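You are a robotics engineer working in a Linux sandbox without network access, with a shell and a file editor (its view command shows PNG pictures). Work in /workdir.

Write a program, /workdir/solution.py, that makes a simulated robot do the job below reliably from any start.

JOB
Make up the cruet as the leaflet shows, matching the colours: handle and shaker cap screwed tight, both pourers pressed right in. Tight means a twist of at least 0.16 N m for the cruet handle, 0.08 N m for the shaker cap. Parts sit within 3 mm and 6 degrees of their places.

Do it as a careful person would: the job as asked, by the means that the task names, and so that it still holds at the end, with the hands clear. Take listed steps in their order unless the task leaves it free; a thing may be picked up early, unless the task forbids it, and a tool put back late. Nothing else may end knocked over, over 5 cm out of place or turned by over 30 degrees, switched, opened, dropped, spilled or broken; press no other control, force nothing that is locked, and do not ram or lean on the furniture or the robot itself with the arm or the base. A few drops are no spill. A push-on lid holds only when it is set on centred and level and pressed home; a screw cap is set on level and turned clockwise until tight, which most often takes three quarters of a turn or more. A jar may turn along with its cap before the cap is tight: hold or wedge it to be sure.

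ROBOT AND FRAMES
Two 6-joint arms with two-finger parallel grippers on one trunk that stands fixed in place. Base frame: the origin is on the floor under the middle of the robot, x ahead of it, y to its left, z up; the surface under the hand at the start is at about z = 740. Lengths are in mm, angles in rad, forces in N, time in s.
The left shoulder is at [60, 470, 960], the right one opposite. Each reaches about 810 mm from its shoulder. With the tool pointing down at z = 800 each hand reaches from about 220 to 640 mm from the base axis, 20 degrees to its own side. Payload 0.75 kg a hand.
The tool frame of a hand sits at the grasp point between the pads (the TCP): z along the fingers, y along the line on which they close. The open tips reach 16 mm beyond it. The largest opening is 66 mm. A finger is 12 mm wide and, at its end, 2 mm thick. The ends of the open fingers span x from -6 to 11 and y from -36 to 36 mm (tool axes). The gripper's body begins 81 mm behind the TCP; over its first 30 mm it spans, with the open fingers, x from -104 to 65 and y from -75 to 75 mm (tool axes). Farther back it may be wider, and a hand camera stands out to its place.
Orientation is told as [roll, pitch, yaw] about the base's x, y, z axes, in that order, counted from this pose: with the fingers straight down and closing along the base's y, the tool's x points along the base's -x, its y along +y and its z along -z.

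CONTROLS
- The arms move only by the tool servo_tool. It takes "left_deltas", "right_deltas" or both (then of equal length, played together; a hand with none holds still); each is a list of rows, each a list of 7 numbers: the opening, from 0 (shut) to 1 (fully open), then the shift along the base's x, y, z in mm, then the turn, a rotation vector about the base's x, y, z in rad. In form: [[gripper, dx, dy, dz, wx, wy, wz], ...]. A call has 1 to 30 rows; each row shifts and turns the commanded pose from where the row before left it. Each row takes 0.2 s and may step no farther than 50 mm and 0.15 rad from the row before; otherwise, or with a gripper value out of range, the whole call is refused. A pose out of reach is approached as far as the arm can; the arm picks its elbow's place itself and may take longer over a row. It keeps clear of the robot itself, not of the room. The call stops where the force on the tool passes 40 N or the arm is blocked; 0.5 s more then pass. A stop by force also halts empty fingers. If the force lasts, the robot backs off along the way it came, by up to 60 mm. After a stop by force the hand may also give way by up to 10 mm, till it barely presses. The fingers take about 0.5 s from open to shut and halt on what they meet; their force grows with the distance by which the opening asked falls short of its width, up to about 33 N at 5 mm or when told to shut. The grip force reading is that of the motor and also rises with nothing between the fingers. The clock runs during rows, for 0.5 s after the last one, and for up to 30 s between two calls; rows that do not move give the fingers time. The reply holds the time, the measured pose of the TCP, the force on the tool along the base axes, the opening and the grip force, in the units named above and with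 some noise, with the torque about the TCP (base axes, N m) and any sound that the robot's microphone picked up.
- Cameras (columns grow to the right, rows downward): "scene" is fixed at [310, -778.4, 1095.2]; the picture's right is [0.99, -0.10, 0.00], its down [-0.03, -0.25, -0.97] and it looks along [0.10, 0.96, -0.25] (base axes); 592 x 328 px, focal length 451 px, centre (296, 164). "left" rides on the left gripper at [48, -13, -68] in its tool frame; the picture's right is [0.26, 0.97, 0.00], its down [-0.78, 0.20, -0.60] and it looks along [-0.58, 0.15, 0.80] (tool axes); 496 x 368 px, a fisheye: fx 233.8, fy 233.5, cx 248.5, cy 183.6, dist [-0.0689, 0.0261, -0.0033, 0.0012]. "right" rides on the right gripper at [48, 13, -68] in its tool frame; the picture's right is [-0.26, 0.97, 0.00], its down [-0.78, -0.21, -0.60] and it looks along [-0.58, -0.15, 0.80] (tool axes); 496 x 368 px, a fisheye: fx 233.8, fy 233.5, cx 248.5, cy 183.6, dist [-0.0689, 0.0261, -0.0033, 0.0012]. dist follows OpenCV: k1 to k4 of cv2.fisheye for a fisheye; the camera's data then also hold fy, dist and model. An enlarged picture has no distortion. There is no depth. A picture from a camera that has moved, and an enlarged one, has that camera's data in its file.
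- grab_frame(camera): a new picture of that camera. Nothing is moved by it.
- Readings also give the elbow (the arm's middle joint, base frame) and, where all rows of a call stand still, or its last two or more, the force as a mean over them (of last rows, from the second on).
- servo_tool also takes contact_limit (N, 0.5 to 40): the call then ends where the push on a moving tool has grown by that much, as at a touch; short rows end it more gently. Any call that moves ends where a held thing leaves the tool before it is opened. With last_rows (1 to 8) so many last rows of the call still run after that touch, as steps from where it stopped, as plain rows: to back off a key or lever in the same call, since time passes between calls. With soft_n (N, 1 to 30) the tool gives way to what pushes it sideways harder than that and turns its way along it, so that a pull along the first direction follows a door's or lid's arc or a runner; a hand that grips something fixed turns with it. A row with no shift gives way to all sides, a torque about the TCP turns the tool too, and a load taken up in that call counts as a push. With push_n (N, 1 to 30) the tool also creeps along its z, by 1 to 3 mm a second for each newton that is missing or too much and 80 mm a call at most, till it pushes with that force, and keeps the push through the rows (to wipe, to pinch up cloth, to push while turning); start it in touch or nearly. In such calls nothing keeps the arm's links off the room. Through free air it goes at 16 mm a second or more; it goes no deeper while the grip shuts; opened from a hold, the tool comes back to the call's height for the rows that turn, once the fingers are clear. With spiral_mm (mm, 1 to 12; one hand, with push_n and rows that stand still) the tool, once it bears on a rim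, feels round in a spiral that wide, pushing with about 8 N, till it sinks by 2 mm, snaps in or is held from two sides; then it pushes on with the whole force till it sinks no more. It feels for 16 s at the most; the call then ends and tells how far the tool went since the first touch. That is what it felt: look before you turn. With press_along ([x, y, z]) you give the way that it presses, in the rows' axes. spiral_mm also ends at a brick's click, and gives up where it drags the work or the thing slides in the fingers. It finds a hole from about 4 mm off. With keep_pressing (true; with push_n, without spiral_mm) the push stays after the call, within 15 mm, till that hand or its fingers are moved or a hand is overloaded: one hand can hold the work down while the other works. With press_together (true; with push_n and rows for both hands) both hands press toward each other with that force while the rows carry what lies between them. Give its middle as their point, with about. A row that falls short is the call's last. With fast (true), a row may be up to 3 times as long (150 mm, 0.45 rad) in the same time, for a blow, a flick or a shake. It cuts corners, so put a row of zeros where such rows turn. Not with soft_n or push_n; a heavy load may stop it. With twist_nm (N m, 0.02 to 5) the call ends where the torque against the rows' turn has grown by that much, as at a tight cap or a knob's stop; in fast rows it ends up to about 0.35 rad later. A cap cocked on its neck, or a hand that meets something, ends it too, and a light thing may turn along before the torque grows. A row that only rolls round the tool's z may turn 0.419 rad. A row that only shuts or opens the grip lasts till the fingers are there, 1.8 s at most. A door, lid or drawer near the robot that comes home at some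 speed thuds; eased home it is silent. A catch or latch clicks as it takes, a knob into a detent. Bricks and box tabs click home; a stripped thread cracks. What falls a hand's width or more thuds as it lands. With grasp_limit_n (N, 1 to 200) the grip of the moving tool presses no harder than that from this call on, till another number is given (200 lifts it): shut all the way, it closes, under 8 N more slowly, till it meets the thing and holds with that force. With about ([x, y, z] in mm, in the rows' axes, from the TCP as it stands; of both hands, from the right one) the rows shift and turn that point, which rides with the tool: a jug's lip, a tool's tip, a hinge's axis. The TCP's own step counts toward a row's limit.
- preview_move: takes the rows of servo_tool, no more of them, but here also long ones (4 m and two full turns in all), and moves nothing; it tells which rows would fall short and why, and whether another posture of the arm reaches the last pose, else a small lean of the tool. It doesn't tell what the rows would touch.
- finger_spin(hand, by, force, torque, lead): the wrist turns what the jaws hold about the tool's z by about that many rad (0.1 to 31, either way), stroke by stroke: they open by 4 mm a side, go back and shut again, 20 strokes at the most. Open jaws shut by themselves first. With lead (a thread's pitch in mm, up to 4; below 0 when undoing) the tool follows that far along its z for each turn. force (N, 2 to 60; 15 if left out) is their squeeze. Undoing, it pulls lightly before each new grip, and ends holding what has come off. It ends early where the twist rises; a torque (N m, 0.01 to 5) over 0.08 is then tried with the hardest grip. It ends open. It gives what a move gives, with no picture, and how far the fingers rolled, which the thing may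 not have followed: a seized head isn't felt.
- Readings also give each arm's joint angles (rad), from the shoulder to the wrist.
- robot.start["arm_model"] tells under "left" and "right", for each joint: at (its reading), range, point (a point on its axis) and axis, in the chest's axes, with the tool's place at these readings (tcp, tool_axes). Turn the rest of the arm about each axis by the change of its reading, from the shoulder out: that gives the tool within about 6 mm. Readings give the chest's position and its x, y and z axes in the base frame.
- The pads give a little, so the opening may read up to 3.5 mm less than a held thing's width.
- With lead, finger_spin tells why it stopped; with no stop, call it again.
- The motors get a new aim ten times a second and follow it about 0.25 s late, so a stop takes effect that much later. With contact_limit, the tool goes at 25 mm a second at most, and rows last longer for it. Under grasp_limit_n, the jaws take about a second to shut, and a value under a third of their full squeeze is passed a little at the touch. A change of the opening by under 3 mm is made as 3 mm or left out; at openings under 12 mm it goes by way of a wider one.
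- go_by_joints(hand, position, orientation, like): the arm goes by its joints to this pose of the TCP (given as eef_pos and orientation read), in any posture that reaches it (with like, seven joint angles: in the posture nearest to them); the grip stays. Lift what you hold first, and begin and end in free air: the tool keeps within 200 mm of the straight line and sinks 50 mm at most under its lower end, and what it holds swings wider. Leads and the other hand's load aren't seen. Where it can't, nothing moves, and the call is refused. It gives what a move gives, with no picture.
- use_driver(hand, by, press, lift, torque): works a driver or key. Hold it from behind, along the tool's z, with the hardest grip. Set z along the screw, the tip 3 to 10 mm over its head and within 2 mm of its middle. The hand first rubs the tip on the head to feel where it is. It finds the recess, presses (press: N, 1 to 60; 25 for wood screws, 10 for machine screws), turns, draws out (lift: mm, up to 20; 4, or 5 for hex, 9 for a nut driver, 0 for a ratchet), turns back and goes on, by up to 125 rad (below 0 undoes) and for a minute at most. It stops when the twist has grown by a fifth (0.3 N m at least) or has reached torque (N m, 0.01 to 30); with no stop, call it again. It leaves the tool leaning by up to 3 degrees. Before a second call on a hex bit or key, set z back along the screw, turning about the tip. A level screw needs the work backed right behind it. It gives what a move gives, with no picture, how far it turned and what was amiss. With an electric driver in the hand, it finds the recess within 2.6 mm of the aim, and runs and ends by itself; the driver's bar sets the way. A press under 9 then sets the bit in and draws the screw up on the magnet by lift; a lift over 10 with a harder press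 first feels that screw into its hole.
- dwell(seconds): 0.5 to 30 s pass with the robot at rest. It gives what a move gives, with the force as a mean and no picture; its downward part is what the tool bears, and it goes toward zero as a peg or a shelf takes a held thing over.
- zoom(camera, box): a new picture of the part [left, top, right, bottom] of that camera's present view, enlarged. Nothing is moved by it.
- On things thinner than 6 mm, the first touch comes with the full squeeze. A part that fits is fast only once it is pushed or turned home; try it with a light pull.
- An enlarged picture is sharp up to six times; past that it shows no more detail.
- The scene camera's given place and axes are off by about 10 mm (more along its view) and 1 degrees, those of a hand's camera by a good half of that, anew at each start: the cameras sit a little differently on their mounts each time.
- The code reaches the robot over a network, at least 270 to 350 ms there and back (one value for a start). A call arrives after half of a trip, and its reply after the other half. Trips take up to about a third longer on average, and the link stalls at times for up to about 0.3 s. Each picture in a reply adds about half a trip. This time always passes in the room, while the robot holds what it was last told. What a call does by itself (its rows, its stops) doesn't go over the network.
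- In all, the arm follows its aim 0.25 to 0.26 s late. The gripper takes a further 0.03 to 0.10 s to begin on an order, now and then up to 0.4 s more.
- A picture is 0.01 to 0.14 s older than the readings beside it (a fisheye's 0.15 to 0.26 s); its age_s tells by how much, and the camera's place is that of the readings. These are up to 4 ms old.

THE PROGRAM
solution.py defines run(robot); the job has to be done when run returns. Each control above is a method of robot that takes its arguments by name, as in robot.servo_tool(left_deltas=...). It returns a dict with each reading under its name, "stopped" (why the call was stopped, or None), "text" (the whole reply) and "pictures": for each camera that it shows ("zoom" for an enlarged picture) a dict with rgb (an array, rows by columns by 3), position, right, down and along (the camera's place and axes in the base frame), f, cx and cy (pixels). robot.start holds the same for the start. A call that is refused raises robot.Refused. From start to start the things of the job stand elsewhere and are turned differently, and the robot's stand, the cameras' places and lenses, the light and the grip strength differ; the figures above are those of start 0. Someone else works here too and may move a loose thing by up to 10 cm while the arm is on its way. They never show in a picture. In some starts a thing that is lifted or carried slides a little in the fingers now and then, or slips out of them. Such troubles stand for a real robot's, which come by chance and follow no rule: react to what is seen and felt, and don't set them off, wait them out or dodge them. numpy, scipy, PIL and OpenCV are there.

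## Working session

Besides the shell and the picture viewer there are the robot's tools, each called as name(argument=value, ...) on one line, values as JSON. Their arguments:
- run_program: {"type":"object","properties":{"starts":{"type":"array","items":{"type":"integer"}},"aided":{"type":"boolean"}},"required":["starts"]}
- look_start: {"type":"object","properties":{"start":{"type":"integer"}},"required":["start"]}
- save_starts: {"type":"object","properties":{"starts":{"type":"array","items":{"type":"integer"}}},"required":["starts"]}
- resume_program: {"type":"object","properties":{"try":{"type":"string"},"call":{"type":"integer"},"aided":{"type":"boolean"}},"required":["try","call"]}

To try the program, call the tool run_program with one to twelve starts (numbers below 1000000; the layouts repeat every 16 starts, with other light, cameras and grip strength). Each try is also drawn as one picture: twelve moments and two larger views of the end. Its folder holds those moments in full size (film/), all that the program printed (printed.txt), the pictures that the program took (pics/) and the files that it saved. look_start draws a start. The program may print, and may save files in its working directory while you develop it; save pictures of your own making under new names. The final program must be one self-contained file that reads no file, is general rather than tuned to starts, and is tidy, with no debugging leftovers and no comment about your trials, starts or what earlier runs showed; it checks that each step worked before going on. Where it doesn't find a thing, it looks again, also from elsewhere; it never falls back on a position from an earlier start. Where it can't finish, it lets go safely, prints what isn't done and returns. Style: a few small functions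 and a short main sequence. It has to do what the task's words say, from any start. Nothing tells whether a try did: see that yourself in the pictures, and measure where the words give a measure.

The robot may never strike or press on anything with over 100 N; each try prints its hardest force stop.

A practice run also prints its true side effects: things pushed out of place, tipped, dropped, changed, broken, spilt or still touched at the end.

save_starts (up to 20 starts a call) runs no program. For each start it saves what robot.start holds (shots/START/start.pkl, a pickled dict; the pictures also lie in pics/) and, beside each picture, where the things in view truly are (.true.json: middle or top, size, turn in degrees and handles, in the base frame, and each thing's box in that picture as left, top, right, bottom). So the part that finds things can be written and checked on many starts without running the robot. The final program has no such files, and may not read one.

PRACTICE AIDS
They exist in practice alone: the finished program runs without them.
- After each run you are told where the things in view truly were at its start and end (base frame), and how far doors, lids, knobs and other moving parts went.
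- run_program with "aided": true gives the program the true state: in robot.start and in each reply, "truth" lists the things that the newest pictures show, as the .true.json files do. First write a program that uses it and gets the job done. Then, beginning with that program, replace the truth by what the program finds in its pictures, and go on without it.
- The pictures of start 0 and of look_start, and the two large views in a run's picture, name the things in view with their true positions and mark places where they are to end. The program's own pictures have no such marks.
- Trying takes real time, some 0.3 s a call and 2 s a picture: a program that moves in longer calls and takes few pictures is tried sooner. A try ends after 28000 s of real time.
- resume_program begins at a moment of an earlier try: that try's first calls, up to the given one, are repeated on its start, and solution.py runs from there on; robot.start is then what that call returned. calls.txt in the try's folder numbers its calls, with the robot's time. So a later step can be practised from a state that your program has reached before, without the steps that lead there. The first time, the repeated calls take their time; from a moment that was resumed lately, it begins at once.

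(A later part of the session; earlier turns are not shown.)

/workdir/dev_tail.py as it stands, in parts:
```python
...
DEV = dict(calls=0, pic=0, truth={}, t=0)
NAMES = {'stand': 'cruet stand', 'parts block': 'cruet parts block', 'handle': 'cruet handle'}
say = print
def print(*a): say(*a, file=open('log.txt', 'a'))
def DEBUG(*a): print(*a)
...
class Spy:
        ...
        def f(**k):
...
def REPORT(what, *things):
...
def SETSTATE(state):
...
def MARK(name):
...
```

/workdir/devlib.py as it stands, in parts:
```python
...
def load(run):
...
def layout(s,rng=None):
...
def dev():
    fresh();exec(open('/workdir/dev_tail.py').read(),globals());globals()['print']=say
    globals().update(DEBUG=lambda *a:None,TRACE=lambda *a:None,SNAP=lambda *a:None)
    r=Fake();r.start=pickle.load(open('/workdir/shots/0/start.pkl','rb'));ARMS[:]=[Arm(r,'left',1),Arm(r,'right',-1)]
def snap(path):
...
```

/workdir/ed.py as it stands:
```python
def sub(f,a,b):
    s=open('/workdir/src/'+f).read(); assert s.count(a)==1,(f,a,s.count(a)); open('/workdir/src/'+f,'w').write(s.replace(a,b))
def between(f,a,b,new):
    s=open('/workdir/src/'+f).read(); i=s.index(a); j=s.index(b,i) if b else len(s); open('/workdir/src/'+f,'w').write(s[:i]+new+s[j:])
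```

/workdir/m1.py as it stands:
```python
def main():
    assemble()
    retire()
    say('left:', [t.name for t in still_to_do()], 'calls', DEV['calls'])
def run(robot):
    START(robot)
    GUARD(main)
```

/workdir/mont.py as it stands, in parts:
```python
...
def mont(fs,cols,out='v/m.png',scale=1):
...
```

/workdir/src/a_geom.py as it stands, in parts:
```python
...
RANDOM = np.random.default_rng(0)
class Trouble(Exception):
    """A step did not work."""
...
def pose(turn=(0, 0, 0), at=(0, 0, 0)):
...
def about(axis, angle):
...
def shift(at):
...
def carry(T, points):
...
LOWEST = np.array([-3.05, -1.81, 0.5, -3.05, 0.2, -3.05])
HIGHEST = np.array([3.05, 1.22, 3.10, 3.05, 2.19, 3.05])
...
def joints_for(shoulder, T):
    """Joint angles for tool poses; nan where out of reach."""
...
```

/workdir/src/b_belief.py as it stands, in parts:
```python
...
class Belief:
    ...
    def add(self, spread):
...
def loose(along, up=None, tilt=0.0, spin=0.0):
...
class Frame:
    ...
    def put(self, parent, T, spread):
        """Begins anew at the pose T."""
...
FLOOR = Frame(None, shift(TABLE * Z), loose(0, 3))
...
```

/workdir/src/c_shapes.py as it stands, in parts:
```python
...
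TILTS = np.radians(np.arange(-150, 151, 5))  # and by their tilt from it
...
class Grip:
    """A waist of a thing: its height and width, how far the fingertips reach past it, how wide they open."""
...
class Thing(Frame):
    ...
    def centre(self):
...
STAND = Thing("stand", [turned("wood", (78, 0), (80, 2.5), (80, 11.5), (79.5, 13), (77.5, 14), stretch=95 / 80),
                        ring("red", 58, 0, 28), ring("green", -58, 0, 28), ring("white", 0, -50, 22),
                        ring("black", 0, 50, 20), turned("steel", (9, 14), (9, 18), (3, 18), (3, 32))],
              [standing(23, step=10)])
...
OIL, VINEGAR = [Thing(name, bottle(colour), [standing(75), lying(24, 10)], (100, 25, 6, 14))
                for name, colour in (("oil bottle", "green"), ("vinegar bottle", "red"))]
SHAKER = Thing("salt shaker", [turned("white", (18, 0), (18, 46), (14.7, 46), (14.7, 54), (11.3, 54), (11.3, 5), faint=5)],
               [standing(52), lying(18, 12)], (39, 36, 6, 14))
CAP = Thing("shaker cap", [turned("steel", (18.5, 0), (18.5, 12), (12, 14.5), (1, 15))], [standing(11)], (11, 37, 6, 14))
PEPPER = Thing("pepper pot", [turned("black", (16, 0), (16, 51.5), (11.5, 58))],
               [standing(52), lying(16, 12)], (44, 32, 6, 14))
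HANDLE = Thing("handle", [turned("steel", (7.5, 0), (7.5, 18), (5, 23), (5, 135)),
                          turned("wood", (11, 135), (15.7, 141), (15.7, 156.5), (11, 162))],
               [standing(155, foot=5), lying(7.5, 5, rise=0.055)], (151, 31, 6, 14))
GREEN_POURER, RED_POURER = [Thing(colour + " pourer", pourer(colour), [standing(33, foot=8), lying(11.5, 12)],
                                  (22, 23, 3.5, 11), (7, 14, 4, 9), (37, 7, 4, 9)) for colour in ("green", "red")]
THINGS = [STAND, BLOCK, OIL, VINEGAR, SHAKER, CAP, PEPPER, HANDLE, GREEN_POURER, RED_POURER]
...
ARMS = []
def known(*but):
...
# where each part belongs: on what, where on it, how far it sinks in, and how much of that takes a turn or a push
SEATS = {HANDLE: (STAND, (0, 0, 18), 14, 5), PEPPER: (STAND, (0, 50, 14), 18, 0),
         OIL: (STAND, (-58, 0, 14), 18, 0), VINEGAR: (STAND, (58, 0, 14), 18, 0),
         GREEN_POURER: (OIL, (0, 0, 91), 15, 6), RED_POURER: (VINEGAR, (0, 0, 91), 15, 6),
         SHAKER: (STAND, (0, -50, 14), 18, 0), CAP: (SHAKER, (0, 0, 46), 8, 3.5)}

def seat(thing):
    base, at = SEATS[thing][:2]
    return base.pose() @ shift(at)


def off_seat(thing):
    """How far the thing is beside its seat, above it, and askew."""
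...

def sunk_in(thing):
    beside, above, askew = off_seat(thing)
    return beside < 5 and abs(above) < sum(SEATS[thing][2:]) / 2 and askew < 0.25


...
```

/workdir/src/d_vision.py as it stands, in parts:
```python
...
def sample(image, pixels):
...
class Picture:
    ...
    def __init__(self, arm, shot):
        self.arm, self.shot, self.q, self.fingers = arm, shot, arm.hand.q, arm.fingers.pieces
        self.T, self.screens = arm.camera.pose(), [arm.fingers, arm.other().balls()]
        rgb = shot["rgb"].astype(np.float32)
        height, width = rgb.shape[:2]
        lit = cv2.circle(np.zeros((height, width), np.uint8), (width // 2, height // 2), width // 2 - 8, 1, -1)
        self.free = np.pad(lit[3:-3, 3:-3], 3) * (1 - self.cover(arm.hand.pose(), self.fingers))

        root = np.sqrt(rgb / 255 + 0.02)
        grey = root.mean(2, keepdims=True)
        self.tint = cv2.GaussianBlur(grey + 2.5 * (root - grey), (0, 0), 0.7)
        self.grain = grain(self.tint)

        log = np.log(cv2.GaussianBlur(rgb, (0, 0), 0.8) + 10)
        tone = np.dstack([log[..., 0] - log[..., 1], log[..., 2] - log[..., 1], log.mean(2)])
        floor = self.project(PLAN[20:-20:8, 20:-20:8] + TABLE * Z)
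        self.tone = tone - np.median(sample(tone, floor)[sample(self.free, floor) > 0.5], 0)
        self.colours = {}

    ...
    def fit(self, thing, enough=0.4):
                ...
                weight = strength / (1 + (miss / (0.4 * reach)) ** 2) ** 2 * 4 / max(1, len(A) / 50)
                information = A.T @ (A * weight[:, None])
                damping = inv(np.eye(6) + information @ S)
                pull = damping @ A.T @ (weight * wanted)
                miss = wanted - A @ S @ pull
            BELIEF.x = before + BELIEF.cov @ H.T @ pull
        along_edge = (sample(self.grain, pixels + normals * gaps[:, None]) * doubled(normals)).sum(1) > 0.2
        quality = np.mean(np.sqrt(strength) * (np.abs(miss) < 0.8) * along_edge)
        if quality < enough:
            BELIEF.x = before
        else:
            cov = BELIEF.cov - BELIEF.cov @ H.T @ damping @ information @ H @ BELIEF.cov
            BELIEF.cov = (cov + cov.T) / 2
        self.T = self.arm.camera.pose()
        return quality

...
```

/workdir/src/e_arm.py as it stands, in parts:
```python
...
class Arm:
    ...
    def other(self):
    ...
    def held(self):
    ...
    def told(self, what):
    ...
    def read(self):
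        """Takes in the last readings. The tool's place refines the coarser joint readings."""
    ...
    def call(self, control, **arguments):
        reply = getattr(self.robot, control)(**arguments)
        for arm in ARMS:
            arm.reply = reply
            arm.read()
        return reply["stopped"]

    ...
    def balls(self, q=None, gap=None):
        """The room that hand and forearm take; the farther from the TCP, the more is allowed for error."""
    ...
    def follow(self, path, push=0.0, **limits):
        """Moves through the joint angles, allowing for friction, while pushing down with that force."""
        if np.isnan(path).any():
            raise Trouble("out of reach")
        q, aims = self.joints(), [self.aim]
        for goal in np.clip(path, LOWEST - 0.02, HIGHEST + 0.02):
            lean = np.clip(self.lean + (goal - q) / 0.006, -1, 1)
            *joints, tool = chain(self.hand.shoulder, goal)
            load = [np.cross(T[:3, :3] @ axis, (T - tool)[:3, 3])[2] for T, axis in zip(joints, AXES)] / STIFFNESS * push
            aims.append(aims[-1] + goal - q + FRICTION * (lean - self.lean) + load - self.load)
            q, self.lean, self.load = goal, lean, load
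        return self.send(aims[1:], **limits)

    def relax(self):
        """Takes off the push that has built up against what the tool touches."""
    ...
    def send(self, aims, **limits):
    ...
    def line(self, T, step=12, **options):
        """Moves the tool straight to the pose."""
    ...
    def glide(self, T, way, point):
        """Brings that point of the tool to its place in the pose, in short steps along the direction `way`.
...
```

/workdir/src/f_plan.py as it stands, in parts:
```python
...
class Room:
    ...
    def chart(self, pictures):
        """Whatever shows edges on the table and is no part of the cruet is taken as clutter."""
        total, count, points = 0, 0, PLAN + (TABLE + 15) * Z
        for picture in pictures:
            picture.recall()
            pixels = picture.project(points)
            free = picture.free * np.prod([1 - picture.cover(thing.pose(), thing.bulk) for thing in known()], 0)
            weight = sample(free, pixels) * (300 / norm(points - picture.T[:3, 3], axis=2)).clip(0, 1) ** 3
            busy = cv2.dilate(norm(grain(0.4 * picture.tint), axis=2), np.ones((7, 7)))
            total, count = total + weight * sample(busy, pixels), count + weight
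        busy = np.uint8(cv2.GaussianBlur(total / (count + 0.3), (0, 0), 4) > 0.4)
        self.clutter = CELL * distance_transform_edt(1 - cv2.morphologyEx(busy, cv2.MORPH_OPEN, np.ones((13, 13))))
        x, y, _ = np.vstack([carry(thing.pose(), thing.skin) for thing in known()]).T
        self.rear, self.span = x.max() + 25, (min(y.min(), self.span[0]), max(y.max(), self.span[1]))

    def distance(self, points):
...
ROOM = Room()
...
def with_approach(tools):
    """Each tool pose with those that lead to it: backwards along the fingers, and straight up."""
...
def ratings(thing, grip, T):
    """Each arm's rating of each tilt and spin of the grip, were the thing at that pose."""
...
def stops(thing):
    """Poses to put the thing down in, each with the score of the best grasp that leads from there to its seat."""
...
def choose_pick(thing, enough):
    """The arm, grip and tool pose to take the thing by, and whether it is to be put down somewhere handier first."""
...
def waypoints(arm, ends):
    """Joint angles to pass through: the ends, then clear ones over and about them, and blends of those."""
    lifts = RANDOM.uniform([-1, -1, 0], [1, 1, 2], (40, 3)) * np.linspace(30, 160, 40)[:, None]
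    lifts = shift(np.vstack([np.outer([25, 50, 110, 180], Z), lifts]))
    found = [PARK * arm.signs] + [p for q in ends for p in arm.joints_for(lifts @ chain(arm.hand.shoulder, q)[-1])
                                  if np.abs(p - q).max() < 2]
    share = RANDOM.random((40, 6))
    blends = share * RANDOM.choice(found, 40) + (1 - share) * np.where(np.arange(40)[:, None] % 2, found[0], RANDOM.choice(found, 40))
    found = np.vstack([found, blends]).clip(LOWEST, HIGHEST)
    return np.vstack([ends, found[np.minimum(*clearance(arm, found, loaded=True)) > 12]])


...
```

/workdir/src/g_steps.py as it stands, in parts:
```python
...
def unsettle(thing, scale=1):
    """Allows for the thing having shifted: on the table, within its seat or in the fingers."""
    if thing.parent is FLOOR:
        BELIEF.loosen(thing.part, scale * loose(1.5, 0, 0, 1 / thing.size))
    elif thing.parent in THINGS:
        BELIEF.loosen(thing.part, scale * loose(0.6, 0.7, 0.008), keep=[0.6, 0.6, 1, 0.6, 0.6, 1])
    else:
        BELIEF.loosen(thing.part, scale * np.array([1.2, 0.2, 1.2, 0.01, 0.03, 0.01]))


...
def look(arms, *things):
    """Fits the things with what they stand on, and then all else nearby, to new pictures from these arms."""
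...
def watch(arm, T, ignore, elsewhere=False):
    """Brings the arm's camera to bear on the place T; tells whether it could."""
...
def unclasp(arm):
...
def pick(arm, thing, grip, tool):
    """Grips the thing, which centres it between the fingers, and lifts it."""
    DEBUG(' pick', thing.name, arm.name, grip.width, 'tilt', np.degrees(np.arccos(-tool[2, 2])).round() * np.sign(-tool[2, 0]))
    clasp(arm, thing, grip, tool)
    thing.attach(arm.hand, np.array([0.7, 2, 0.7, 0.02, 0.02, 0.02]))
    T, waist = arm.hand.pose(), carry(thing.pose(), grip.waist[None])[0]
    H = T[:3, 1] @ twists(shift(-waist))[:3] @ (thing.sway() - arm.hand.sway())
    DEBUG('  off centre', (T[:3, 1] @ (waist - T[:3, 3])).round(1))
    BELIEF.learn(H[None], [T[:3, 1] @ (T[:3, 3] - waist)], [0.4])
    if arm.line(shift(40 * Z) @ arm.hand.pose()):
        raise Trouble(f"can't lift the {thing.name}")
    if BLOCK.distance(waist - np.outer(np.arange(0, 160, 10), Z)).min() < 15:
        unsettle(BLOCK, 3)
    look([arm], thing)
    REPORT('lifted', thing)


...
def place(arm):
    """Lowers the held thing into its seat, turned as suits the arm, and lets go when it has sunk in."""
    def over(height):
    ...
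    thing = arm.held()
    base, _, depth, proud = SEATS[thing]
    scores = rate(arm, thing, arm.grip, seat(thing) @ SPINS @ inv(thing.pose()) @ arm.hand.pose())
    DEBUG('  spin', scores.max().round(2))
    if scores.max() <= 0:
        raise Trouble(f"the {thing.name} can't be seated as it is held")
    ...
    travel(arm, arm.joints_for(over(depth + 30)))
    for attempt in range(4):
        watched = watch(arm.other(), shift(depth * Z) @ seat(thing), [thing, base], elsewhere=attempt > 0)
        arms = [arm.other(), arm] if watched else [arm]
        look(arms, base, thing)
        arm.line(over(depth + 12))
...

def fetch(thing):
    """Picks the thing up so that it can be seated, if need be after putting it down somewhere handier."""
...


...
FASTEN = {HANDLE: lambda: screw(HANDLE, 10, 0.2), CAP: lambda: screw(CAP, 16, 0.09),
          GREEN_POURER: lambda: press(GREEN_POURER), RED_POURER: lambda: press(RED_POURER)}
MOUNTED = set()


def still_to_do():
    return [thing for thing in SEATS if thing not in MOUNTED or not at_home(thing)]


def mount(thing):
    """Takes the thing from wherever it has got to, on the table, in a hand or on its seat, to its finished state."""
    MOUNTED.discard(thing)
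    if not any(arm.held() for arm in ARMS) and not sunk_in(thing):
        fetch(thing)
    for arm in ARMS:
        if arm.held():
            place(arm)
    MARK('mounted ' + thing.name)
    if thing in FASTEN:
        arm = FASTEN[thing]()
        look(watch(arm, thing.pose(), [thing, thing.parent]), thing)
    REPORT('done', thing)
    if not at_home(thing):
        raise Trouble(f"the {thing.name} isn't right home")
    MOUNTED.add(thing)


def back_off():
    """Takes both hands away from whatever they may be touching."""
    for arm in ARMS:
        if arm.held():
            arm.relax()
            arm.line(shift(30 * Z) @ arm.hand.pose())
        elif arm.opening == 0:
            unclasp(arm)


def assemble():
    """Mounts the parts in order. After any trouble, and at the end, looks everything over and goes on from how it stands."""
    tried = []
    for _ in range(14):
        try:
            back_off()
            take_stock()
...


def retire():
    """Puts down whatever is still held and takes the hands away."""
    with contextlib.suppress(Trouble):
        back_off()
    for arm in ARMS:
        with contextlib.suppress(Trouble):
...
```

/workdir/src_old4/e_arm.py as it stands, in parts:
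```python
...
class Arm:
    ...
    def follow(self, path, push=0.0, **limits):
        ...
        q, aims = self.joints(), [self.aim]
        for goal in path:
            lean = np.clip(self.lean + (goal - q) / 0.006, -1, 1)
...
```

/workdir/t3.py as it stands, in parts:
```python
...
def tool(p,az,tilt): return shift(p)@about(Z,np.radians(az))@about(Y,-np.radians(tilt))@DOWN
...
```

View /workdir/v/m.png

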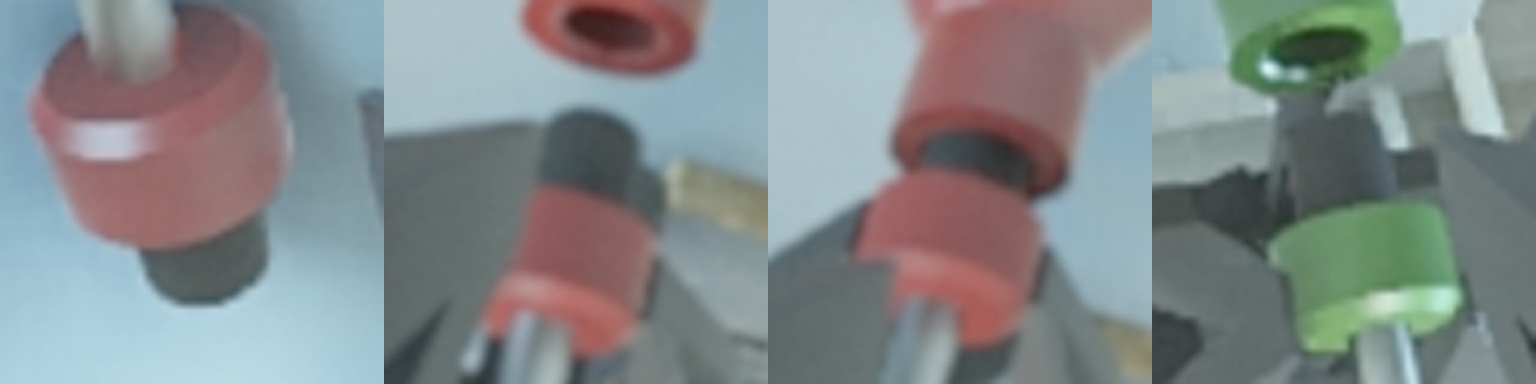

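```bash
cd /workdir; for n in "handle" "pepper" "oil bot" "vinegar" "salt sh" "shaker "; do echo "$n"; grep -h "^  down\|# down" runs/030_start*/log.txt runs/029*/log.txt | grep -B1 "# down $n" | grep -v "^--" | paste - - | sed -E 's/  down \[([^]]*)\] \[([^]]*)\].*tilt [0-9.]+ ([0-9]+) true [-0-9]+ [-0-9]+ ([0-9]+).*/[\1]->\4,t\3;/' | tr -s ' ' | tr '\n' ' '; echo; done; python3 - <<'E'
import pickle
print(pickle.load(open('shots/0/start.pkl','rb'))['arm_model']['left']['range'])
E
```

```text
handle
[0.9 4.6 0.3]->843,t0; [0.3 4.5 0.2]->843,t0; [0.3 4.5 0.2]->843,t0; [ 9.8 -0.1 7.7]->838,t8; [0.2 4.4 0.4]->843,t0; [0.4 4.4 0.1]->843,t0; [0.8 5.4 0.4]->843,t0; [0.4 4.7 0.1]->843,t0; [0.2 4.3 0.3]->843,t0; [2.1 5.8 0.8]->843,t0; [0.5 4.7 0.2]->843,t0; [0.6 4.6 0.3]->844,t0; [ 0.3 0.1 4.3 0.1 -0.4 -0.1]->843,t0; [ 0. 0. 4.5 0.1 -0.1 0.5]->843,t0; [-1.8 -1.2 15. 1.7 0.5 -0.1]->853,t4; [-0.4 0.1 14.8 0.9 0.3 0.3]->853,t3; [ 0.6 -2. 4.7 -0.8 -0.3 -0.2]->843,t0; [-0.4 -0.1 4.6 0.2 0.1 0.2]->843,t0; 
pepper
[3.1 0.6 2. ]->783,t1; [1.3 0.1 0.4]->783,t0; [1.1 0.2 0.2]->783,t0; [0.9 0.7 2.1]->783,t2; [ 7.4 18. 6.7]->800,t7; [ 5.2 20.7 14.2]->802,t7; [ 3.3 2.9 12.6]->785,t11; [1.4 0.5 2.8]->783,t2; [ 8.1 19. 3.4]->801,t4; [38.4 5.4 19.5]->786,t20; [ 4.9 48.3 12.9]->830,t13; [ 3.7 4.1 12.9]->786,t11; [3.7 0.4 2.7]->783,t1; [0.4 0.1 0.1]->783,t0; [4.2 0. 2.7]->783,t1; [ 1.4 0.5 0.3 -0.1 -0.2 -0.8]->783,t0; [-0.6 0.1 0.2 1.5 0.7 0.1]->783,t1; [-0.9 0.1 -0.6 0.4 0.1 -0.4]->770,t3; [ 0.1 -1.8 0.2 -1.9 -0. 0.6]->783,t1; [ 0.7 0.5 0.2 0.4 -0.7 0.1]->783,t1; 
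oil bot
[0.9 1.3 0.2]->807,t1; [0.4 1. 0.6]->807,t1; [1.1 0.8 0.1]->807,t0; [0.1 0.6 0.4]->807,t0; [1.1 1.3 2.3]->808,t2; [1.7 0.6 0.4]->807,t0; [1. 1.3 1.2]->807,t1; [2.2 1.3 1.7]->807,t0; [-0.1 -0.4 1. 0. 0. 0.1]->807,t0; [ 1.1 0.2 1. 0.5 -0.4 -1.1]->807,t0; [-0.4 -1.1 1.2 -0.4 -0.2 -0.7]->807,t0; [-0.7 -0.6 1.4 0.4 -0.1 0.1]->807,t1; 
vinegar
[0.6 1.5 0.8]->807,t1; [0.6 1.3 0.1]->807,t0; [1.3 1.1 0.7]->807,t1; [1.3 1.1 0.8]->807,t1; [0.7 1.2 0.4]->807,t1; [1.3 1.2 0.9]->807,t0; [ 4.2 18.9 3.9]->824,t4; [ 1.8 -2. 4. ]->808,t2; [0.3 1.4 0.2]->807,t0; [-0.4 0.1 2. -0. 0.1 0.3]->807,t1; [ 0.9 0.4 1.9 0.2 -0.2 -0.2]->807,t0; [ 0.6 1.1 1.3 0.1 -0.3 -0.2]->807,t0; [ 0.5 -0.8 1.7 -0.7 0.1 0. ]->807,t1; 
salt sh
[1.6 0.3 1. ]->781,t1; [0.9 0. 0.3]->781,t0; [1.1 0.9 0.7]->781,t0; [1.6 0.8 0.8]->781,t1; [0.9 0.7 0.2]->781,t0; [1. 0.6 0.4]->781,t0; [6.1 1.7 8.3]->782,t3; [1.7 0.7 2.1]->781,t1; [ 4.8 -1.2 3.5]->781,t1; [ 0.7 0.9 1.2 1. -1.2 0.7]->781,t2; [ 0.1 -1.1 0.6 -0.1 -0.5 -0. ]->781,t0; 
shaker 
[0.4 2.8 0.2]->811,t1; [1.2 4. 1.1]->811,t1; [0.2 2.9 0.4]->810,t0; [0.5 2.8 0.1]->811,t1; [0.5 2.6 0.2]->810,t0; [1.1 1.9 1.7]->811,t1; [0.3 3.4 0.9]->810,t0; [ 0.3 -0.1 2.7 -0.2 0.3 -0.2]->810,t0; [ 0.8 0.2 1.5 1.4 -0.8 3.1]->811,t0; 
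[[-3.05433, 3.05433], [-1.81514, 1.22173], [0.0, 0.0], [0.03491, 3.10669], [-3.05433, 3.05433], [-1.8326, 2.19911], [-3.05433, 3.05433]]
```

```bash
cd /workdir; python3 - <<'E'
exec(open('ed.py').read())
sub('e_arm.py','for goal in np.clip(path, LOWEST - 0.02, HIGHEST + 0.02):','for goal in path:')
sub('e_arm.py','return self.send(aims[1:], **limits)','return self.send(np.clip(aims[1:], -np.pi + 0.1, HIGHEST), **limits)')
sub('e_arm.py','''        reply = getattr(self.robot, control)(**arguments)
''','''        try:
            reply = getattr(self.robot, control)(**arguments)
        except self.robot.Refused as refusal:
            raise Trouble(f"a move was refused: {refusal}") from None
''')
sub('f_plan.py','''    share = RANDOM.random((40, 6))
    blends = share * RANDOM.choice(found, 40) + (1 - share) * np.where(np.arange(40)[:, None] % 2, found[0], RANDOM.choice(found, 40))
    found = np.vstack([found, blends]).clip(LOWEST, HIGHEST)
''','''    share, partners = RANDOM.random((40, 6)), np.vstack([RANDOM.choice(found, 20), found[:1] * 20])
    found = np.vstack([found, share * RANDOM.choice(found, 40) + (1 - share) * partners]).clip(LOWEST + 0.1, HIGHEST - 0.1)
''')
sub('d_vision.py','''        self.tone = tone - np.median(sample(tone, floor)[sample(self.free, floor) > 0.5], 0)
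''','''        floor = sample(tone, floor)[sample(self.free, floor) > 0.5]
        self.tone = tone - np.median(floor if len(floor) > 20 else tone[self.free > 0], 0)
''')
sub('d_vision.py','''        if quality < enough:
''','''        if thing.parent in THINGS and off_seat(thing)[1] < -4:
            quality = 0.0
        if quality < enough:
''')
between('c_shapes.py','SEATS = {','def seat(','''SEATS = {HANDLE: (STAND, (0, 0, 18.5), 13.5, 4.5), PEPPER: (STAND, (0, 50, 14), 18, 0),
         OIL: (STAND, (-58, 0, 15), 17, 0), VINEGAR: (STAND, (58, 0, 15), 17, 0),
         GREEN_POURER: (OIL, (0, 0, 91), 15, 6), RED_POURER: (VINEGAR, (0, 0, 91), 15, 6),
         SHAKER: (STAND, (0, -50, 14), 18, 0), CAP: (SHAKER, (0, 0, 46), 8, 3)}
MOUNTED = set()


''')
between('c_shapes.py','def sunk_in(',None,'''def sunk_in(thing, leaning=0.12):
    beside, above, askew = off_seat(thing)
    return beside < 7 and -4 < above < max(SEATS[thing][3], 2) + 3 and askew < leaning


def at_home(thing):
    _, above, askew = off_seat(thing)
    DEBUG('  off seat', thing.name, round(_, 1), round(above, 1), round(np.degrees(askew), 1))
    return sunk_in(thing, 0.1) and above < 2.7
''')
sub('g_steps.py','''keep=[0.6, 0.6, 1, 0.6, 0.6, 1])''','''keep=0.6 if thing in MOUNTED else 1 - loose(0.4, 0, 0.4))''')
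between('g_steps.py','    for attempt in range(4):\n        watched','def fetch(','''    for attempt in range(5):
        watched = watch(arm.other(), shift(depth * Z) @ seat(thing), [thing, base], elsewhere=attempt > 0)
        arms = [arm.other(), arm] if watched else [arm]
        look(arms, base, thing)
        if off_seat(thing)[1] > depth - 2:
            arm.line(over(depth + 20))
            arm.line(over(depth + 12))
            look(arms, base, thing)
        REPORT('over', thing)
        arm.glide(over(0), -Z, (inv(arm.hand.pose()) @ thing.pose())[:3, 3])
        look(arms, base, thing)
        DEBUG('  down', np.round(off_seat(thing) * np.array([1, 1, 57]), 1), arm.told('contact_force'))
        REPORT('down', thing)
        if sunk_in(thing, leaning=0.2):
            MARK('down ' + thing.name)
            thing.put(base, shift(np.clip(off_seat(thing)[1], 0, proud) * Z) @ seat(thing), loose(1, 1, 0.01))
            unclasp(arm)
            look(arms, thing)
            REPORT('released', thing)
            return
        arm.relax()
        arm.line(shift(12 * Z) @ arm.hand.pose())
    raise Trouble(f"the {thing.name} doesn't go down")


''')
between('g_steps.py','MOUNTED = set()','def assemble(','''

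def still_to_do():
    return [thing for thing in SEATS if thing not in MOUNTED or not thing.parent or not sunk_in(thing)]


def mount(thing):
    """Takes the thing from wherever it has got to, on the table, in a hand or on its seat, to its finished state."""
    MOUNTED.discard(thing)
    if not any(arm.held() for arm in ARMS) and not sunk_in(thing):
        fetch(thing)
    for arm in ARMS:
        if arm.held():
            place(arm)
    MARK('mounted ' + thing.name)
    if thing in FASTEN:
        arm = FASTEN[thing]()
        watch(arm, thing.pose(), [thing, thing.parent])
        look([arm], thing)
    REPORT('done', thing)
    if not at_home(thing):
        raise Trouble(f"the {thing.name} isn't right home")
    thing.put(SEATS[thing][0], seat(thing), loose(0.7, 0.7, 0.008))
    MOUNTED.add(thing)


def back_off():
    """Takes both hands away from whatever they may be touching."""
    for arm in ARMS:
        with contextlib.suppress(Trouble):
            if arm.held():
                arm.relax()
                arm.line(shift(30 * Z) @ arm.hand.pose())
            elif arm.opening == 0:
                unclasp(arm)


''')
sub('g_steps.py','''    with contextlib.suppress(Trouble):
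        back_off()
''','''    back_off()
''')
sub('g_steps.py',"np.degrees(np.arccos(-tool[2, 2])).round()","np.degrees(np.arccos(np.clip(-tool[2, 2], -1, 1))).round()")
s=open('dev_tail.py').read()
s=s.replace("""    say('left:', [t.name for t in still_to_do()], 'calls', DEV['calls'])
""","""    say('left:', [t.name for t in still_to_do()], 'calls', DEV['calls'])
    T = DEV['truth']
    if T: say('VERDICT', [(t.name[:5], round(T[NAMES.get(t.name, t.name)]['centre'][2]), int(T[NAMES.get(t.name, t.name)]['tilt']), round(norm((np.array(T[NAMES.get(t.name, t.name)]['centre']) - T['cruet stand']['centre'])[:2]))) for t in SEATS])
""")
open('dev_tail.py','w').write(s)
E
cat > t21.py <<'E'
exec(open('devlib.py').read())
dev();DEBUG=say
state=pickle.load(open('runs/030_start46/mark030.pkl','rb'))[0];SETSTATE(state)
for t in THINGS: say(t.name,t.centre().round(),t.pose()[:3,2].round(2),t.pose()[:3,0].round(2))
say(ROOM.rear,ROOM.span)
t=HANDLE;g=t.grips[0]
here=ratings(t,g,t.pose());there=ratings(t,g,seat(t))
say('here',here.max(2).round(1));say('there',there.max(2).round(1));say(np.degrees(TILTS))
st=stops(t);say([round(s,2) for s,T in st])
im=np.uint8(np.clip(ROOM.clutter*3,0,255));im=cv2.cvtColor(cv2.resize(im,None,fx=2,fy=2),cv2.COLOR_GRAY2RGB)
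for t in THINGS:
    for p in carry(t.pose(),t.skin): cv2.circle(im,(int(p[0]-160),int(p[1]+400)),1,(255,0,0),-1)
mont([im[::-1].copy(),cv2.imread('runs/030_start46/pics/000_scene.png')[...,::-1].copy()] if os.path.exists('runs/030_start46/pics/000_scene.png') else [im[::-1].copy()],2,scale=1)
E
python3 t21.py
```

```text
stand [387. 110. 752.] [-0. -0.  1.] [-0.07 -1.   -0.  ]
parts block [544. 123. 748.] [-0.02 -0.    1.  ] [-0.12  0.99 -0.  ]
oil bottle [587. 307. 789.] [-0. -0.  1.] [1. 0. 0.]
vinegar bottle [ 349. -142.  789.] [-0. -0.  1.] [ 1. -0.  0.]
salt shaker [413. 317. 763.] [-0.  0.  1.] [1. 0. 0.]
shaker cap [280. 264. 744.] [-0.  0.  1.] [1. 0. 0.]
pepper pot [327. -31. 765.] [-0.01 -0.01  1.  ] [ 1.   -0.01  0.01]
handle [607.  78. 748.] [0.09 0.99 0.06] [ 0.01  0.06 -1.  ]
green pourer [539. 184. 776.] [-0. -0.  1.] [ 1. -0.  0.]
red pourer [559. -43. 748.] [-1.   -0.03  0.04] [-0.04 -0.   -1.  ]
654.7413504334073 (np.float64(-165.60467193008915), np.float64(335.3275618758816))
here [[-0.  -0.  -0.  -0.  -0.  -0.  -0.  -0.  -0.2 -0.4 -0.1 -0.1 -0.2 -0.4 -0.3 -0.1 -0.2 -0.2 -0.1 -0.1 -0.1 -0.2 -0.2 -0.2 -0.1 -0.1 -0.1 -0.4 -0.8 -1.  -1.  -1.  -0.6 -0.3 -0.  -0.  -0.  -0.  -0.2
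  -0.1 -0.1 -0.1 -0.1 -0.1 -0.2 -0.1 -0.1 -0.4 -0.  -0.1 -0.3 -0.  -0.2 -0.  -0.  -0.  -0.  -0.  -0.  -0.  -0. ]
 [-0.  -0.  -0.  -0.  -0.  -0.  -0.  -0.  -1.  -1.  -1.  -1.  -1.  -1.  -1.  -1.  -1.  -1.  -1.  -1.  -1.  -1.  -1.  -1.  -1.  -1.  -1.  -1.  -1.  -1.  -1.  -1.  -1.  -1.  -1.  -1.  -1.  -1.  -1.
  -1.  -1.  -1.  -1.  -1.  -1.  -1.  -1.  -1.  -1.  -1.  -1.  -1.  -1.  -0.  -0.  -0.  -0.  -0.  -0.  -0.  -0. ]]
there [[-0.  -0.  -0.  -0.  -0.  -0.  -0.  -0.   0.8  1.   1.   1.   1.   1.   1.   1.   1.   1.   1.   1.   1.   1.   1.   1.   1.   1.   1.   1.   1.   1.   1.   1.   1.   1.   1.   1.   1.   1.   1.
   1.   1.   1.   1.   1.   1.   1.   1.   1.   1.   1.   1.   1.   0.3 -0.  -0.  -0.  -0.  -0.  -0.  -0.  -0. ]
 [-0.  -0.  -0.  -0.  -0.  -0.  -0.  -0.  -0.1  0.2  0.8  1.   1.   1.   1.   1.   1.   1.   1.   1.   1.   1.   1.   1.   0.7 -1.  -1.  -1.  -1.  -1.  -1.  -1.  -1.  -1.  -1.  -0.2  0.8  1.   1.
   1.   1.   1.   1.   1.   1.   1.   1.   1.   1.   1.   0.8 -0.3 -0.  -0.  -0.  -0.  -0.  -0.  -0.  -0.  -0. ]]
[-150. -145. -140. -135. -130. -125. -120. -115. -110. -105. -100.  -95.  -90.  -85.  -80.  -75.  -70.  -65.  -60.  -55.  -50.  -45.  -40.  -35.  -30.  -25.  -20.  -15.  -10.   -5.    0.    5.   10.
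   15.   20.   25.   30.   35.   40.   45.   50.   55.   60.   65.   70.   75.   80.   85.   90.   95.  100.  105.  110.  115.  120.  125.  130.  135.  140.  145.  150.]
[np.float64(2.83), np.float64(2.73), np.float64(2.73), np.float64(2.68), np.float64(2.36), np.float64(2.24), np.float64(2.1), np.float64(1.97), np.float64(1.38)]
```

View /workdir/v/m.png

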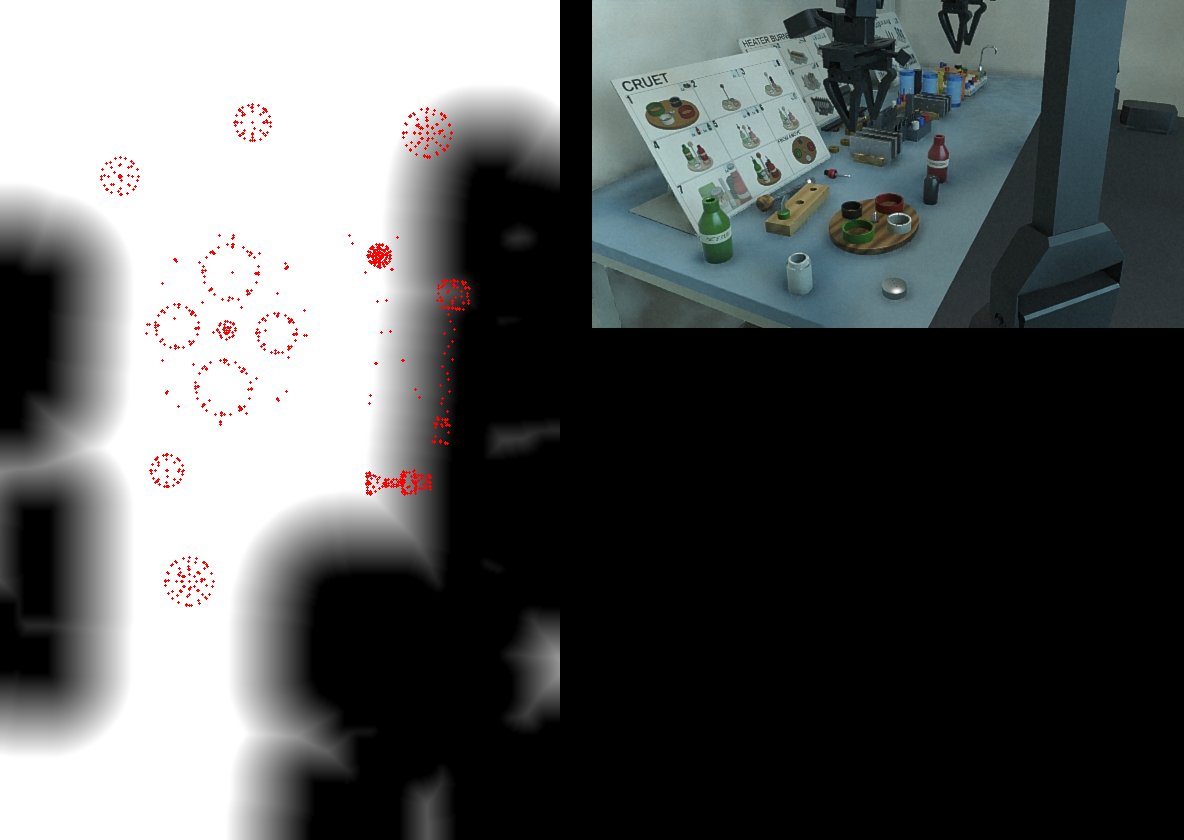

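```bash
cd /workdir; cat > t22.py <<'E'
exec(open('devlib.py').read())
for s in range(16):
    T=layout(s);others=[k for k in T if k not in [NAMES.get(t.name,t.name) for t in THINGS]]
    out=[]
    for k in others:
        b=T[k];half=np.array(b['size'][:2])/2;R=about(Z,-np.radians(b['yaw']))
        d=[(norm((np.abs(carry(R,carry(t.pose(),t.skin)-b['centre'])[:,:2])-half).clip(0),axis=1).min(),t.name) for t in THINGS]
        if min(d)[0]<70: out.append((k,round(min(d)[0]),min(d)[1]))
    print(s,round(ROOM.rear),out)
E
python3 t22.py; sed -n 1,30p truth.py
```

```text
0 664 [('burner bar', 59, 'pepper pot'), ('slotted block', 66, 'pepper pot')]
1 621 [('burner bar', 66, 'pepper pot'), ('cruet leaflet', 24, 'green pourer'), ('slotted block', 58, 'pepper pot')]
2 630 [('slotted block', 65, 'red pourer')]
3 612 [('cruet leaflet', 44, 'red pourer')]
4 679 [('burner bar', 49, 'vinegar bottle'), ('slotted block', 54, 'vinegar bottle')]
5 615 [('burner bar', 64, 'pepper pot')]
6 667 [('burner bar', 31, 'vinegar bottle'), ('slotted block', 35, 'vinegar bottle')]
7 618 []
8 646 [('burner bar', 70, 'vinegar bottle')]
9 608 [('burner bar', 67, 'red pourer'), ('slotted block', 59, 'red pourer')]
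10 663 []
11 626 [('burner bar', 50, 'vinegar bottle'), ('cruet leaflet', 17, 'parts block'), ('slotted block', 55, 'red pourer')]
12 647 [('burner bar', 62, 'vinegar bottle'), ('slotted block', 68, 'vinegar bottle')]
13 620 [('burner bar', 52, 'vinegar bottle'), ('slotted block', 44, 'vinegar bottle')]
14 649 [('cruet leaflet', 23, 'handle')]
15 667 []
import json,glob
def things(s):
    T={}
    for c in ['scene','left','right']:
        for t in json.load(open(f'shots/{s}/pics/000_{c}.true.json'))['things']:
            T.setdefault(t['name'],t)
    return T
if __name__=='__main__':
  names=['cruet stand','cruet parts block','cruet handle','green pourer','red pourer','oil bottle','vinegar bottle','salt shaker','shaker cap','pepper pot','slotted block']
  for n in names:
    print(n)
    for s in range(16):
        t=things(s).get(n)
        print('  ',s,t and (t['centre'],t['size'],t['yaw'],t['tilt'],t['foot_top_z'],{k:v for k,v in t.items() if k not in('name','centre','size','yaw','tilt','foot_top_z','box')}))
  print(set(k for s in range(16) for k in things(s)))
  for s in range(16): print(s,json.load(open(f'shots/{s}/pics/000_scene.json')))
```

```bash
cd /workdir; python3 - <<'E'
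exec(open('ed.py').read())
sub('f_plan.py','''        busy = np.uint8(cv2.GaussianBlur(total / (count + 0.3), (0, 0), 4) > 0.4)
''','''        apart = np.min([thing.distance(points) for thing in known()], 0) > 30
        busy = np.uint8(apart & (cv2.GaussianBlur(total / (count + 0.3), (0, 0), 4) > 0.4))
''')
sub('f_plan.py','is no part of the cruet is taken','stands apart from the cruet is taken')
E
ls runs/030_start46/snap* | head -3; ls runs/030_start44/mark*; cat > t21.py <<'E'
exec(open('devlib.py').read())
dev();DEBUG=say
for k in (30,58,86,114):
    pics,_=snap(sorted(f for f in glob.glob('runs/030_start46/snap*.pkl') if int(f[-7:-4])<=k)[-1])
    state=pickle.load(open('runs/030_start46/mark%03d.pkl'%k,'rb'))[0];SETSTATE(state)
    ROOM.chart(pics);SETSTATE([{k:v for k,v in d.items() if k!='clutter'} for d in state])
    t=HANDLE;g=t.grips[0]
    here=ratings(t,g,t.pose())
    say('here',here.max(2).round(1)[0,8:-8],ROOM.rear)
    try:
        arm,g,G,stop=choose_pick(t,1.8);say(arm.name,np.degrees(np.arccos(-G[2,2])),stop,(t.pose()@G)[:3,2].round(2))
    except Trouble as e: say(e)
E
python3 t21.py
```

```text
runs/030_start46/snap030.pkl
runs/030_start46/snap058.pkl
runs/030_start46/snap086.pkl
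runs/030_start44/mark030.pkl
runs/030_start44/mark044.pkl
runs/030_start44/mark076.pkl
runs/030_start44/mark110.pkl
runs/030_start44/mark1125.pkl
runs/030_start44/mark115.pkl
runs/030_start44/mark1155.pkl
runs/030_start44/mark304.pkl
runs/030_start44/mark322.pkl
runs/030_start44/mark340.pkl
runs/030_start44/mark357.pkl
runs/030_start44/mark389.pkl
runs/030_start44/mark407.pkl
runs/030_start44/mark424.pkl
runs/030_start44/mark458.pkl
runs/030_start44/mark476.pkl
runs/030_start44/mark493.pkl
runs/030_start44/mark551.pkl
runs/030_start44/mark556.pkl
runs/030_start44/mark596.pkl
runs/030_start44/mark601.pkl
runs/030_start44/mark651.pkl
runs/030_start44/mark656.pkl
runs/030_start44/mark692.pkl
runs/030_start44/mark697.pkl
runs/030_start44/mark724.pkl
runs/030_start44/mark758.pkl
runs/030_start44/mark763.pkl
runs/030_start44/mark789.pkl
runs/030_start44/mark873.pkl
runs/030_start44/mark878.pkl
runs/030_start44/mark882.pkl
runs/030_start44/mark910.pkl
runs/030_start44/mark975.pkl
runs/030_start44/mark980.pkl
here [-0.2 -0.4 -0.1 -0.1 -0.2 -0.4 -0.3 -0.1 -0.2 -0.2 -0.1 -0.1 -0.1 -0.2 -0.2 -0.2 -0.1 -0.1 -0.1 -0.4 -0.8 -1.  -1.  -1.  -0.6 -0.3 -0.  -0.  -0.  -0.  -0.2 -0.1 -0.1 -0.1 -0.1 -0.1 -0.2 -0.1 -0.1
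 -0.4 -0.   0.1 -0.3 -0.  -0.2] 654.7413504334073
 fetch handle 1.21
left 95.0 False [ 0.36  0.11 -0.93]
here [-0.2 -0.4 -0.1 -0.1 -0.2 -0.4 -0.3 -0.1 -0.2 -0.  -0.1 -0.1 -0.1 -0.1 -0.2 -0.2 -0.1 -0.  -0.1 -0.4 -0.8 -1.  -1.  -1.  -0.6 -0.3 -0.  -0.2 -0.  -0.  -0.2 -0.1 -0.1 -0.1 -0.1 -0.2 -0.2 -0.1 -0.1
 -0.4 -0.   0.1 -0.3 -0.  -0.3] 654.4898144498466
 fetch handle 1.22
left 95.0 False [ 0.36  0.11 -0.93]
here [-0.2 -0.4 -0.1 -0.1 -0.1 -0.4 -0.3 -0.1 -0.2 -0.1 -0.1 -0.1 -0.1 -0.2 -0.2 -0.2 -0.1 -0.  -0.1 -0.4 -0.8 -1.  -1.  -1.  -0.6 -0.3 -0.1 -0.2 -0.  -0.  -0.2 -0.1 -0.1 -0.1 -0.1 -0.2 -0.2 -0.1 -0.1
 -0.4 -0.   0.1 -0.3 -0.1 -0.3] 654.4510251687543
 fetch handle 1.16
left 95.0 False [ 0.36  0.12 -0.93]
here [-0.2 -0.4 -0.1 -0.1 -0.1 -0.4 -0.3 -0.1 -0.2 -0.1 -0.1 -0.1 -0.1 -0.2 -0.2 -0.2 -0.1 -0.  -0.1 -0.4 -0.8 -1.  -1.  -1.  -0.6 -0.3 -0.  -0.2 -0.  -0.  -0.2 -0.1 -0.1 -0.1 -0.2 -0.2 -0.2 -0.1 -0.1
 -0.4 -0.   0.1 -0.3 -0.1 -0.3] 654.3637801648752
 fetch handle 1.22
left 95.0 False [ 0.36  0.11 -0.93]
```

```bash
cd /workdir; cat >> t21.py <<'E'
arm=ARMS[0];t=HANDLE;g=t.grips[0]
tools=with_approach(t.pose()@g.tools);q=arm.joints_for(tools)
m=np.nan_to_num(np.minimum(q-LOWEST,HIGHEST-q),nan=-1).min((-2,-1))
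obs=[o for o in known(t)]+[ROOM]
for i,j in np.argwhere(m>0):
    T=tools[i,j,0]
    if T[2,2]>-.6 or abs(TILTS[i])>1.95: continue
    b=arm.balls(q[i,j],g.opening)
    d=[((o.distance(b.centres)-b.radii).min(),getattr(o,'name','room')) for o in obs]+[((b.centres[...,2]-FLOOR.pose()[2,3]-b.radii).min(),'floor')]
    d.sort()
    if d[0][0]>-5: say(round(np.degrees(TILTS[i])),j*10,T[:3,2].round(2),T[:3,0].round(1),'reach %.2f'%m[i,j],[(round(a,1),n) for a,n in d[:3]])
E
sed -i 's/for k in (30,58,86,114)/for k in (30,)/' t21.py; python3 t21.py | sed 's/np.float64//g'
```

```text
here [-0.2 -0.4 -0.1 -0.1 -0.2 -0.4 -0.3 -0.1 -0.2 -0.2 -0.1 -0.1 -0.1 -0.2 -0.2 -0.2 -0.1 -0.1 -0.1 -0.4 -0.8 -1.  -1.  -1.  -0.6 -0.3 -0.  -0.  -0.  -0.  -0.2 -0.1 -0.1 -0.1 -0.1 -0.1 -0.2 -0.1 -0.1
 -0.4 -0.   0.1 -0.3 -0.  -0.2] 654.7413504334073
 fetch handle 1.21
left 95.0 False [ 0.36  0.11 -0.93]
-95 340 [ 0.36  0.11 -0.93] [-0.1 -1.  -0.1] reach 0.06 [((-4.7), 'green pourer'), ((1.3), 'parts block'), ((1.4), 'floor')]
-80 350 [ 0.16 -0.13 -0.98] [-0.1 -1.   0.1] reach 0.02 [((-2.0), 'room'), ((-1.5), 'green pourer'), ((5.2), 'floor')]
-75 350 [ 0.15 -0.22 -0.96] [-0.1 -1.   0.2] reach 0.07 [((-4.3), 'room'), ((-2.2), 'green pourer'), ((5.0), 'floor')]
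75 170 [ 0.15 -0.22 -0.96] [ 0.1  1.  -0.2] reach 0.05 [((-4.3), 'room'), ((-2.2), 'green pourer'), ((5.0), 'floor')]
90 160 [ 0.35  0.02 -0.94] [0.1 1.  0.1] reach 0.10 [((-4.0), 'green pourer'), ((1.6), 'floor'), ((2.0), 'parts block')]
95 160 [ 0.36  0.11 -0.93] [0.1 1.  0.1] reach 0.03 [((0.8), 'parts block'), ((1.4), 'floor'), ((2.3), 'green pourer')]
```

```bash
cd /workdir; cat > t21.py <<'E'
exec(open('devlib.py').read())
dev();DEBUG=say
pics,_=snap('runs/030_start46/snap030.pkl')
state=pickle.load(open('runs/030_start46/mark030.pkl','rb'))[0];SETSTATE(state)
ROOM.chart(pics);SETSTATE([{k:v for k,v in d.items() if k!='clutter'} for d in state])
t=HANDLE
def show():
  for spec in [(151,31,6,14),(151,31,6,10),(151,31,3,10),(125,10,4,10),(110,10,4,10),(90,10,4,10),(70,10,4,10),(40,10,4,10),(10,15,4,10)]:
    g=Grip(*spec);here=ratings(t,g,t.pose())
    say(spec,[(a.name,here[k].max().round(2),np.degrees(TILTS[here[k].max(1).argmax()]).round(),(here[k]>0.05).sum()) for k,a in enumerate(ARMS)])
show()
for s in (4,14):
    layout(s);t=HANDLE;say(s,t.centre());show()
E
python3 t21.py | sed 's/np.float64//g;s/np.int64//g'
```

```text
(151, 31, 6, 14) [('left', (0.1), (95.0), (1)), ('right', (-0.0), (-150.0), (0))]
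(151, 31, 6, 10) [('left', (0.12), (95.0), (1)), ('right', (-0.0), (-150.0), (0))]
(151, 31, 3, 10) [('left', (0.16), (95.0), (1)), ('right', (-0.0), (-150.0), (0))]
(125, 10, 4, 10) [('left', (0.64), (75.0), (15)), ('right', (-0.0), (-150.0), (0))]
(110, 10, 4, 10) [('left', (0.6), (70.0), (15)), ('right', (-0.0), (-150.0), (0))]
(90, 10, 4, 10) [('left', (0.52), (60.0), (10)), ('right', (-0.0), (-150.0), (0))]
(70, 10, 4, 10) [('left', (0.09), (70.0), (1)), ('right', (-0.0), (-150.0), (0))]
(40, 10, 4, 10) [('left', (-0.0), (-150.0), (0)), ('right', (-0.0), (-150.0), (0))]
(10, 15, 4, 10) [('left', (-0.0), (-150.0), (0)), ('right', (-0.0), (-150.0), (0))]
4 [542.00641019  75.87768624 751.95275428]
(151, 31, 6, 14) [('left', (1.0), (-90.0), (34)), ('right', (-0.0), (-150.0), (0))]
(151, 31, 6, 10) [('left', (1.0), (-90.0), (34)), ('right', (-0.0), (-150.0), (0))]
(151, 31, 3, 10) [('left', (1.0), (-95.0), (45)), ('right', (-0.0), (-150.0), (0))]
(125, 10, 4, 10) [('left', (1.0), (80.0), (55)), ('right', (-0.0), (-150.0), (0))]
(110, 10, 4, 10) [('left', (1.0), (-90.0), (55)), ('right', (-0.0), (-150.0), (0))]
(90, 10, 4, 10) [('left', (1.0), (-85.0), (51)), ('right', (-0.0), (-150.0), (0))]
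(70, 10, 4, 10) [('left', (1.0), (55.0), (44)), ('right', (-0.0), (-150.0), (0))]
(40, 10, 4, 10) [('left', (0.82), (50.0), (21)), ('right', (-0.0), (-150.0), (0))]
(10, 15, 4, 10) [('left', (-0.0), (-150.0), (0)), ('right', (-0.0), (-150.0), (0))]
14 [602.99145611  82.87781674 751.95275428]
(151, 31, 6, 14) [('left', (0.04), (50.0), (0)), ('right', (-0.0), (-150.0), (0))]
(151, 31, 6, 10) [('left', (0.06), (95.0), (1)), ('right', (-0.0), (-150.0), (0))]
(151, 31, 3, 10) [('left', (0.15), (-100.0), (4)), ('right', (-0.0), (-150.0), (0))]
(125, 10, 4, 10) [('left', (0.77), (-90.0), (18)), ('right', (-0.0), (-150.0), (0))]
(110, 10, 4, 10) [('left', (0.75), (70.0), (20)), ('right', (-0.0), (-150.0), (0))]
(90, 10, 4, 10) [('left', (0.49), (-70.0), (12)), ('right', (-0.0), (-150.0), (0))]
(70, 10, 4, 10) [('left', (0.02), (-50.0), (0)), ('right', (-0.0), (-150.0), (0))]
(40, 10, 4, 10) [('left', (-0.0), (-150.0), (0)), ('right', (-0.0), (-150.0), (0))]
(10, 15, 4, 10) [('left', (-0.0), (-150.0), (0)), ('right', (-0.0), (-150.0), (0))]
```

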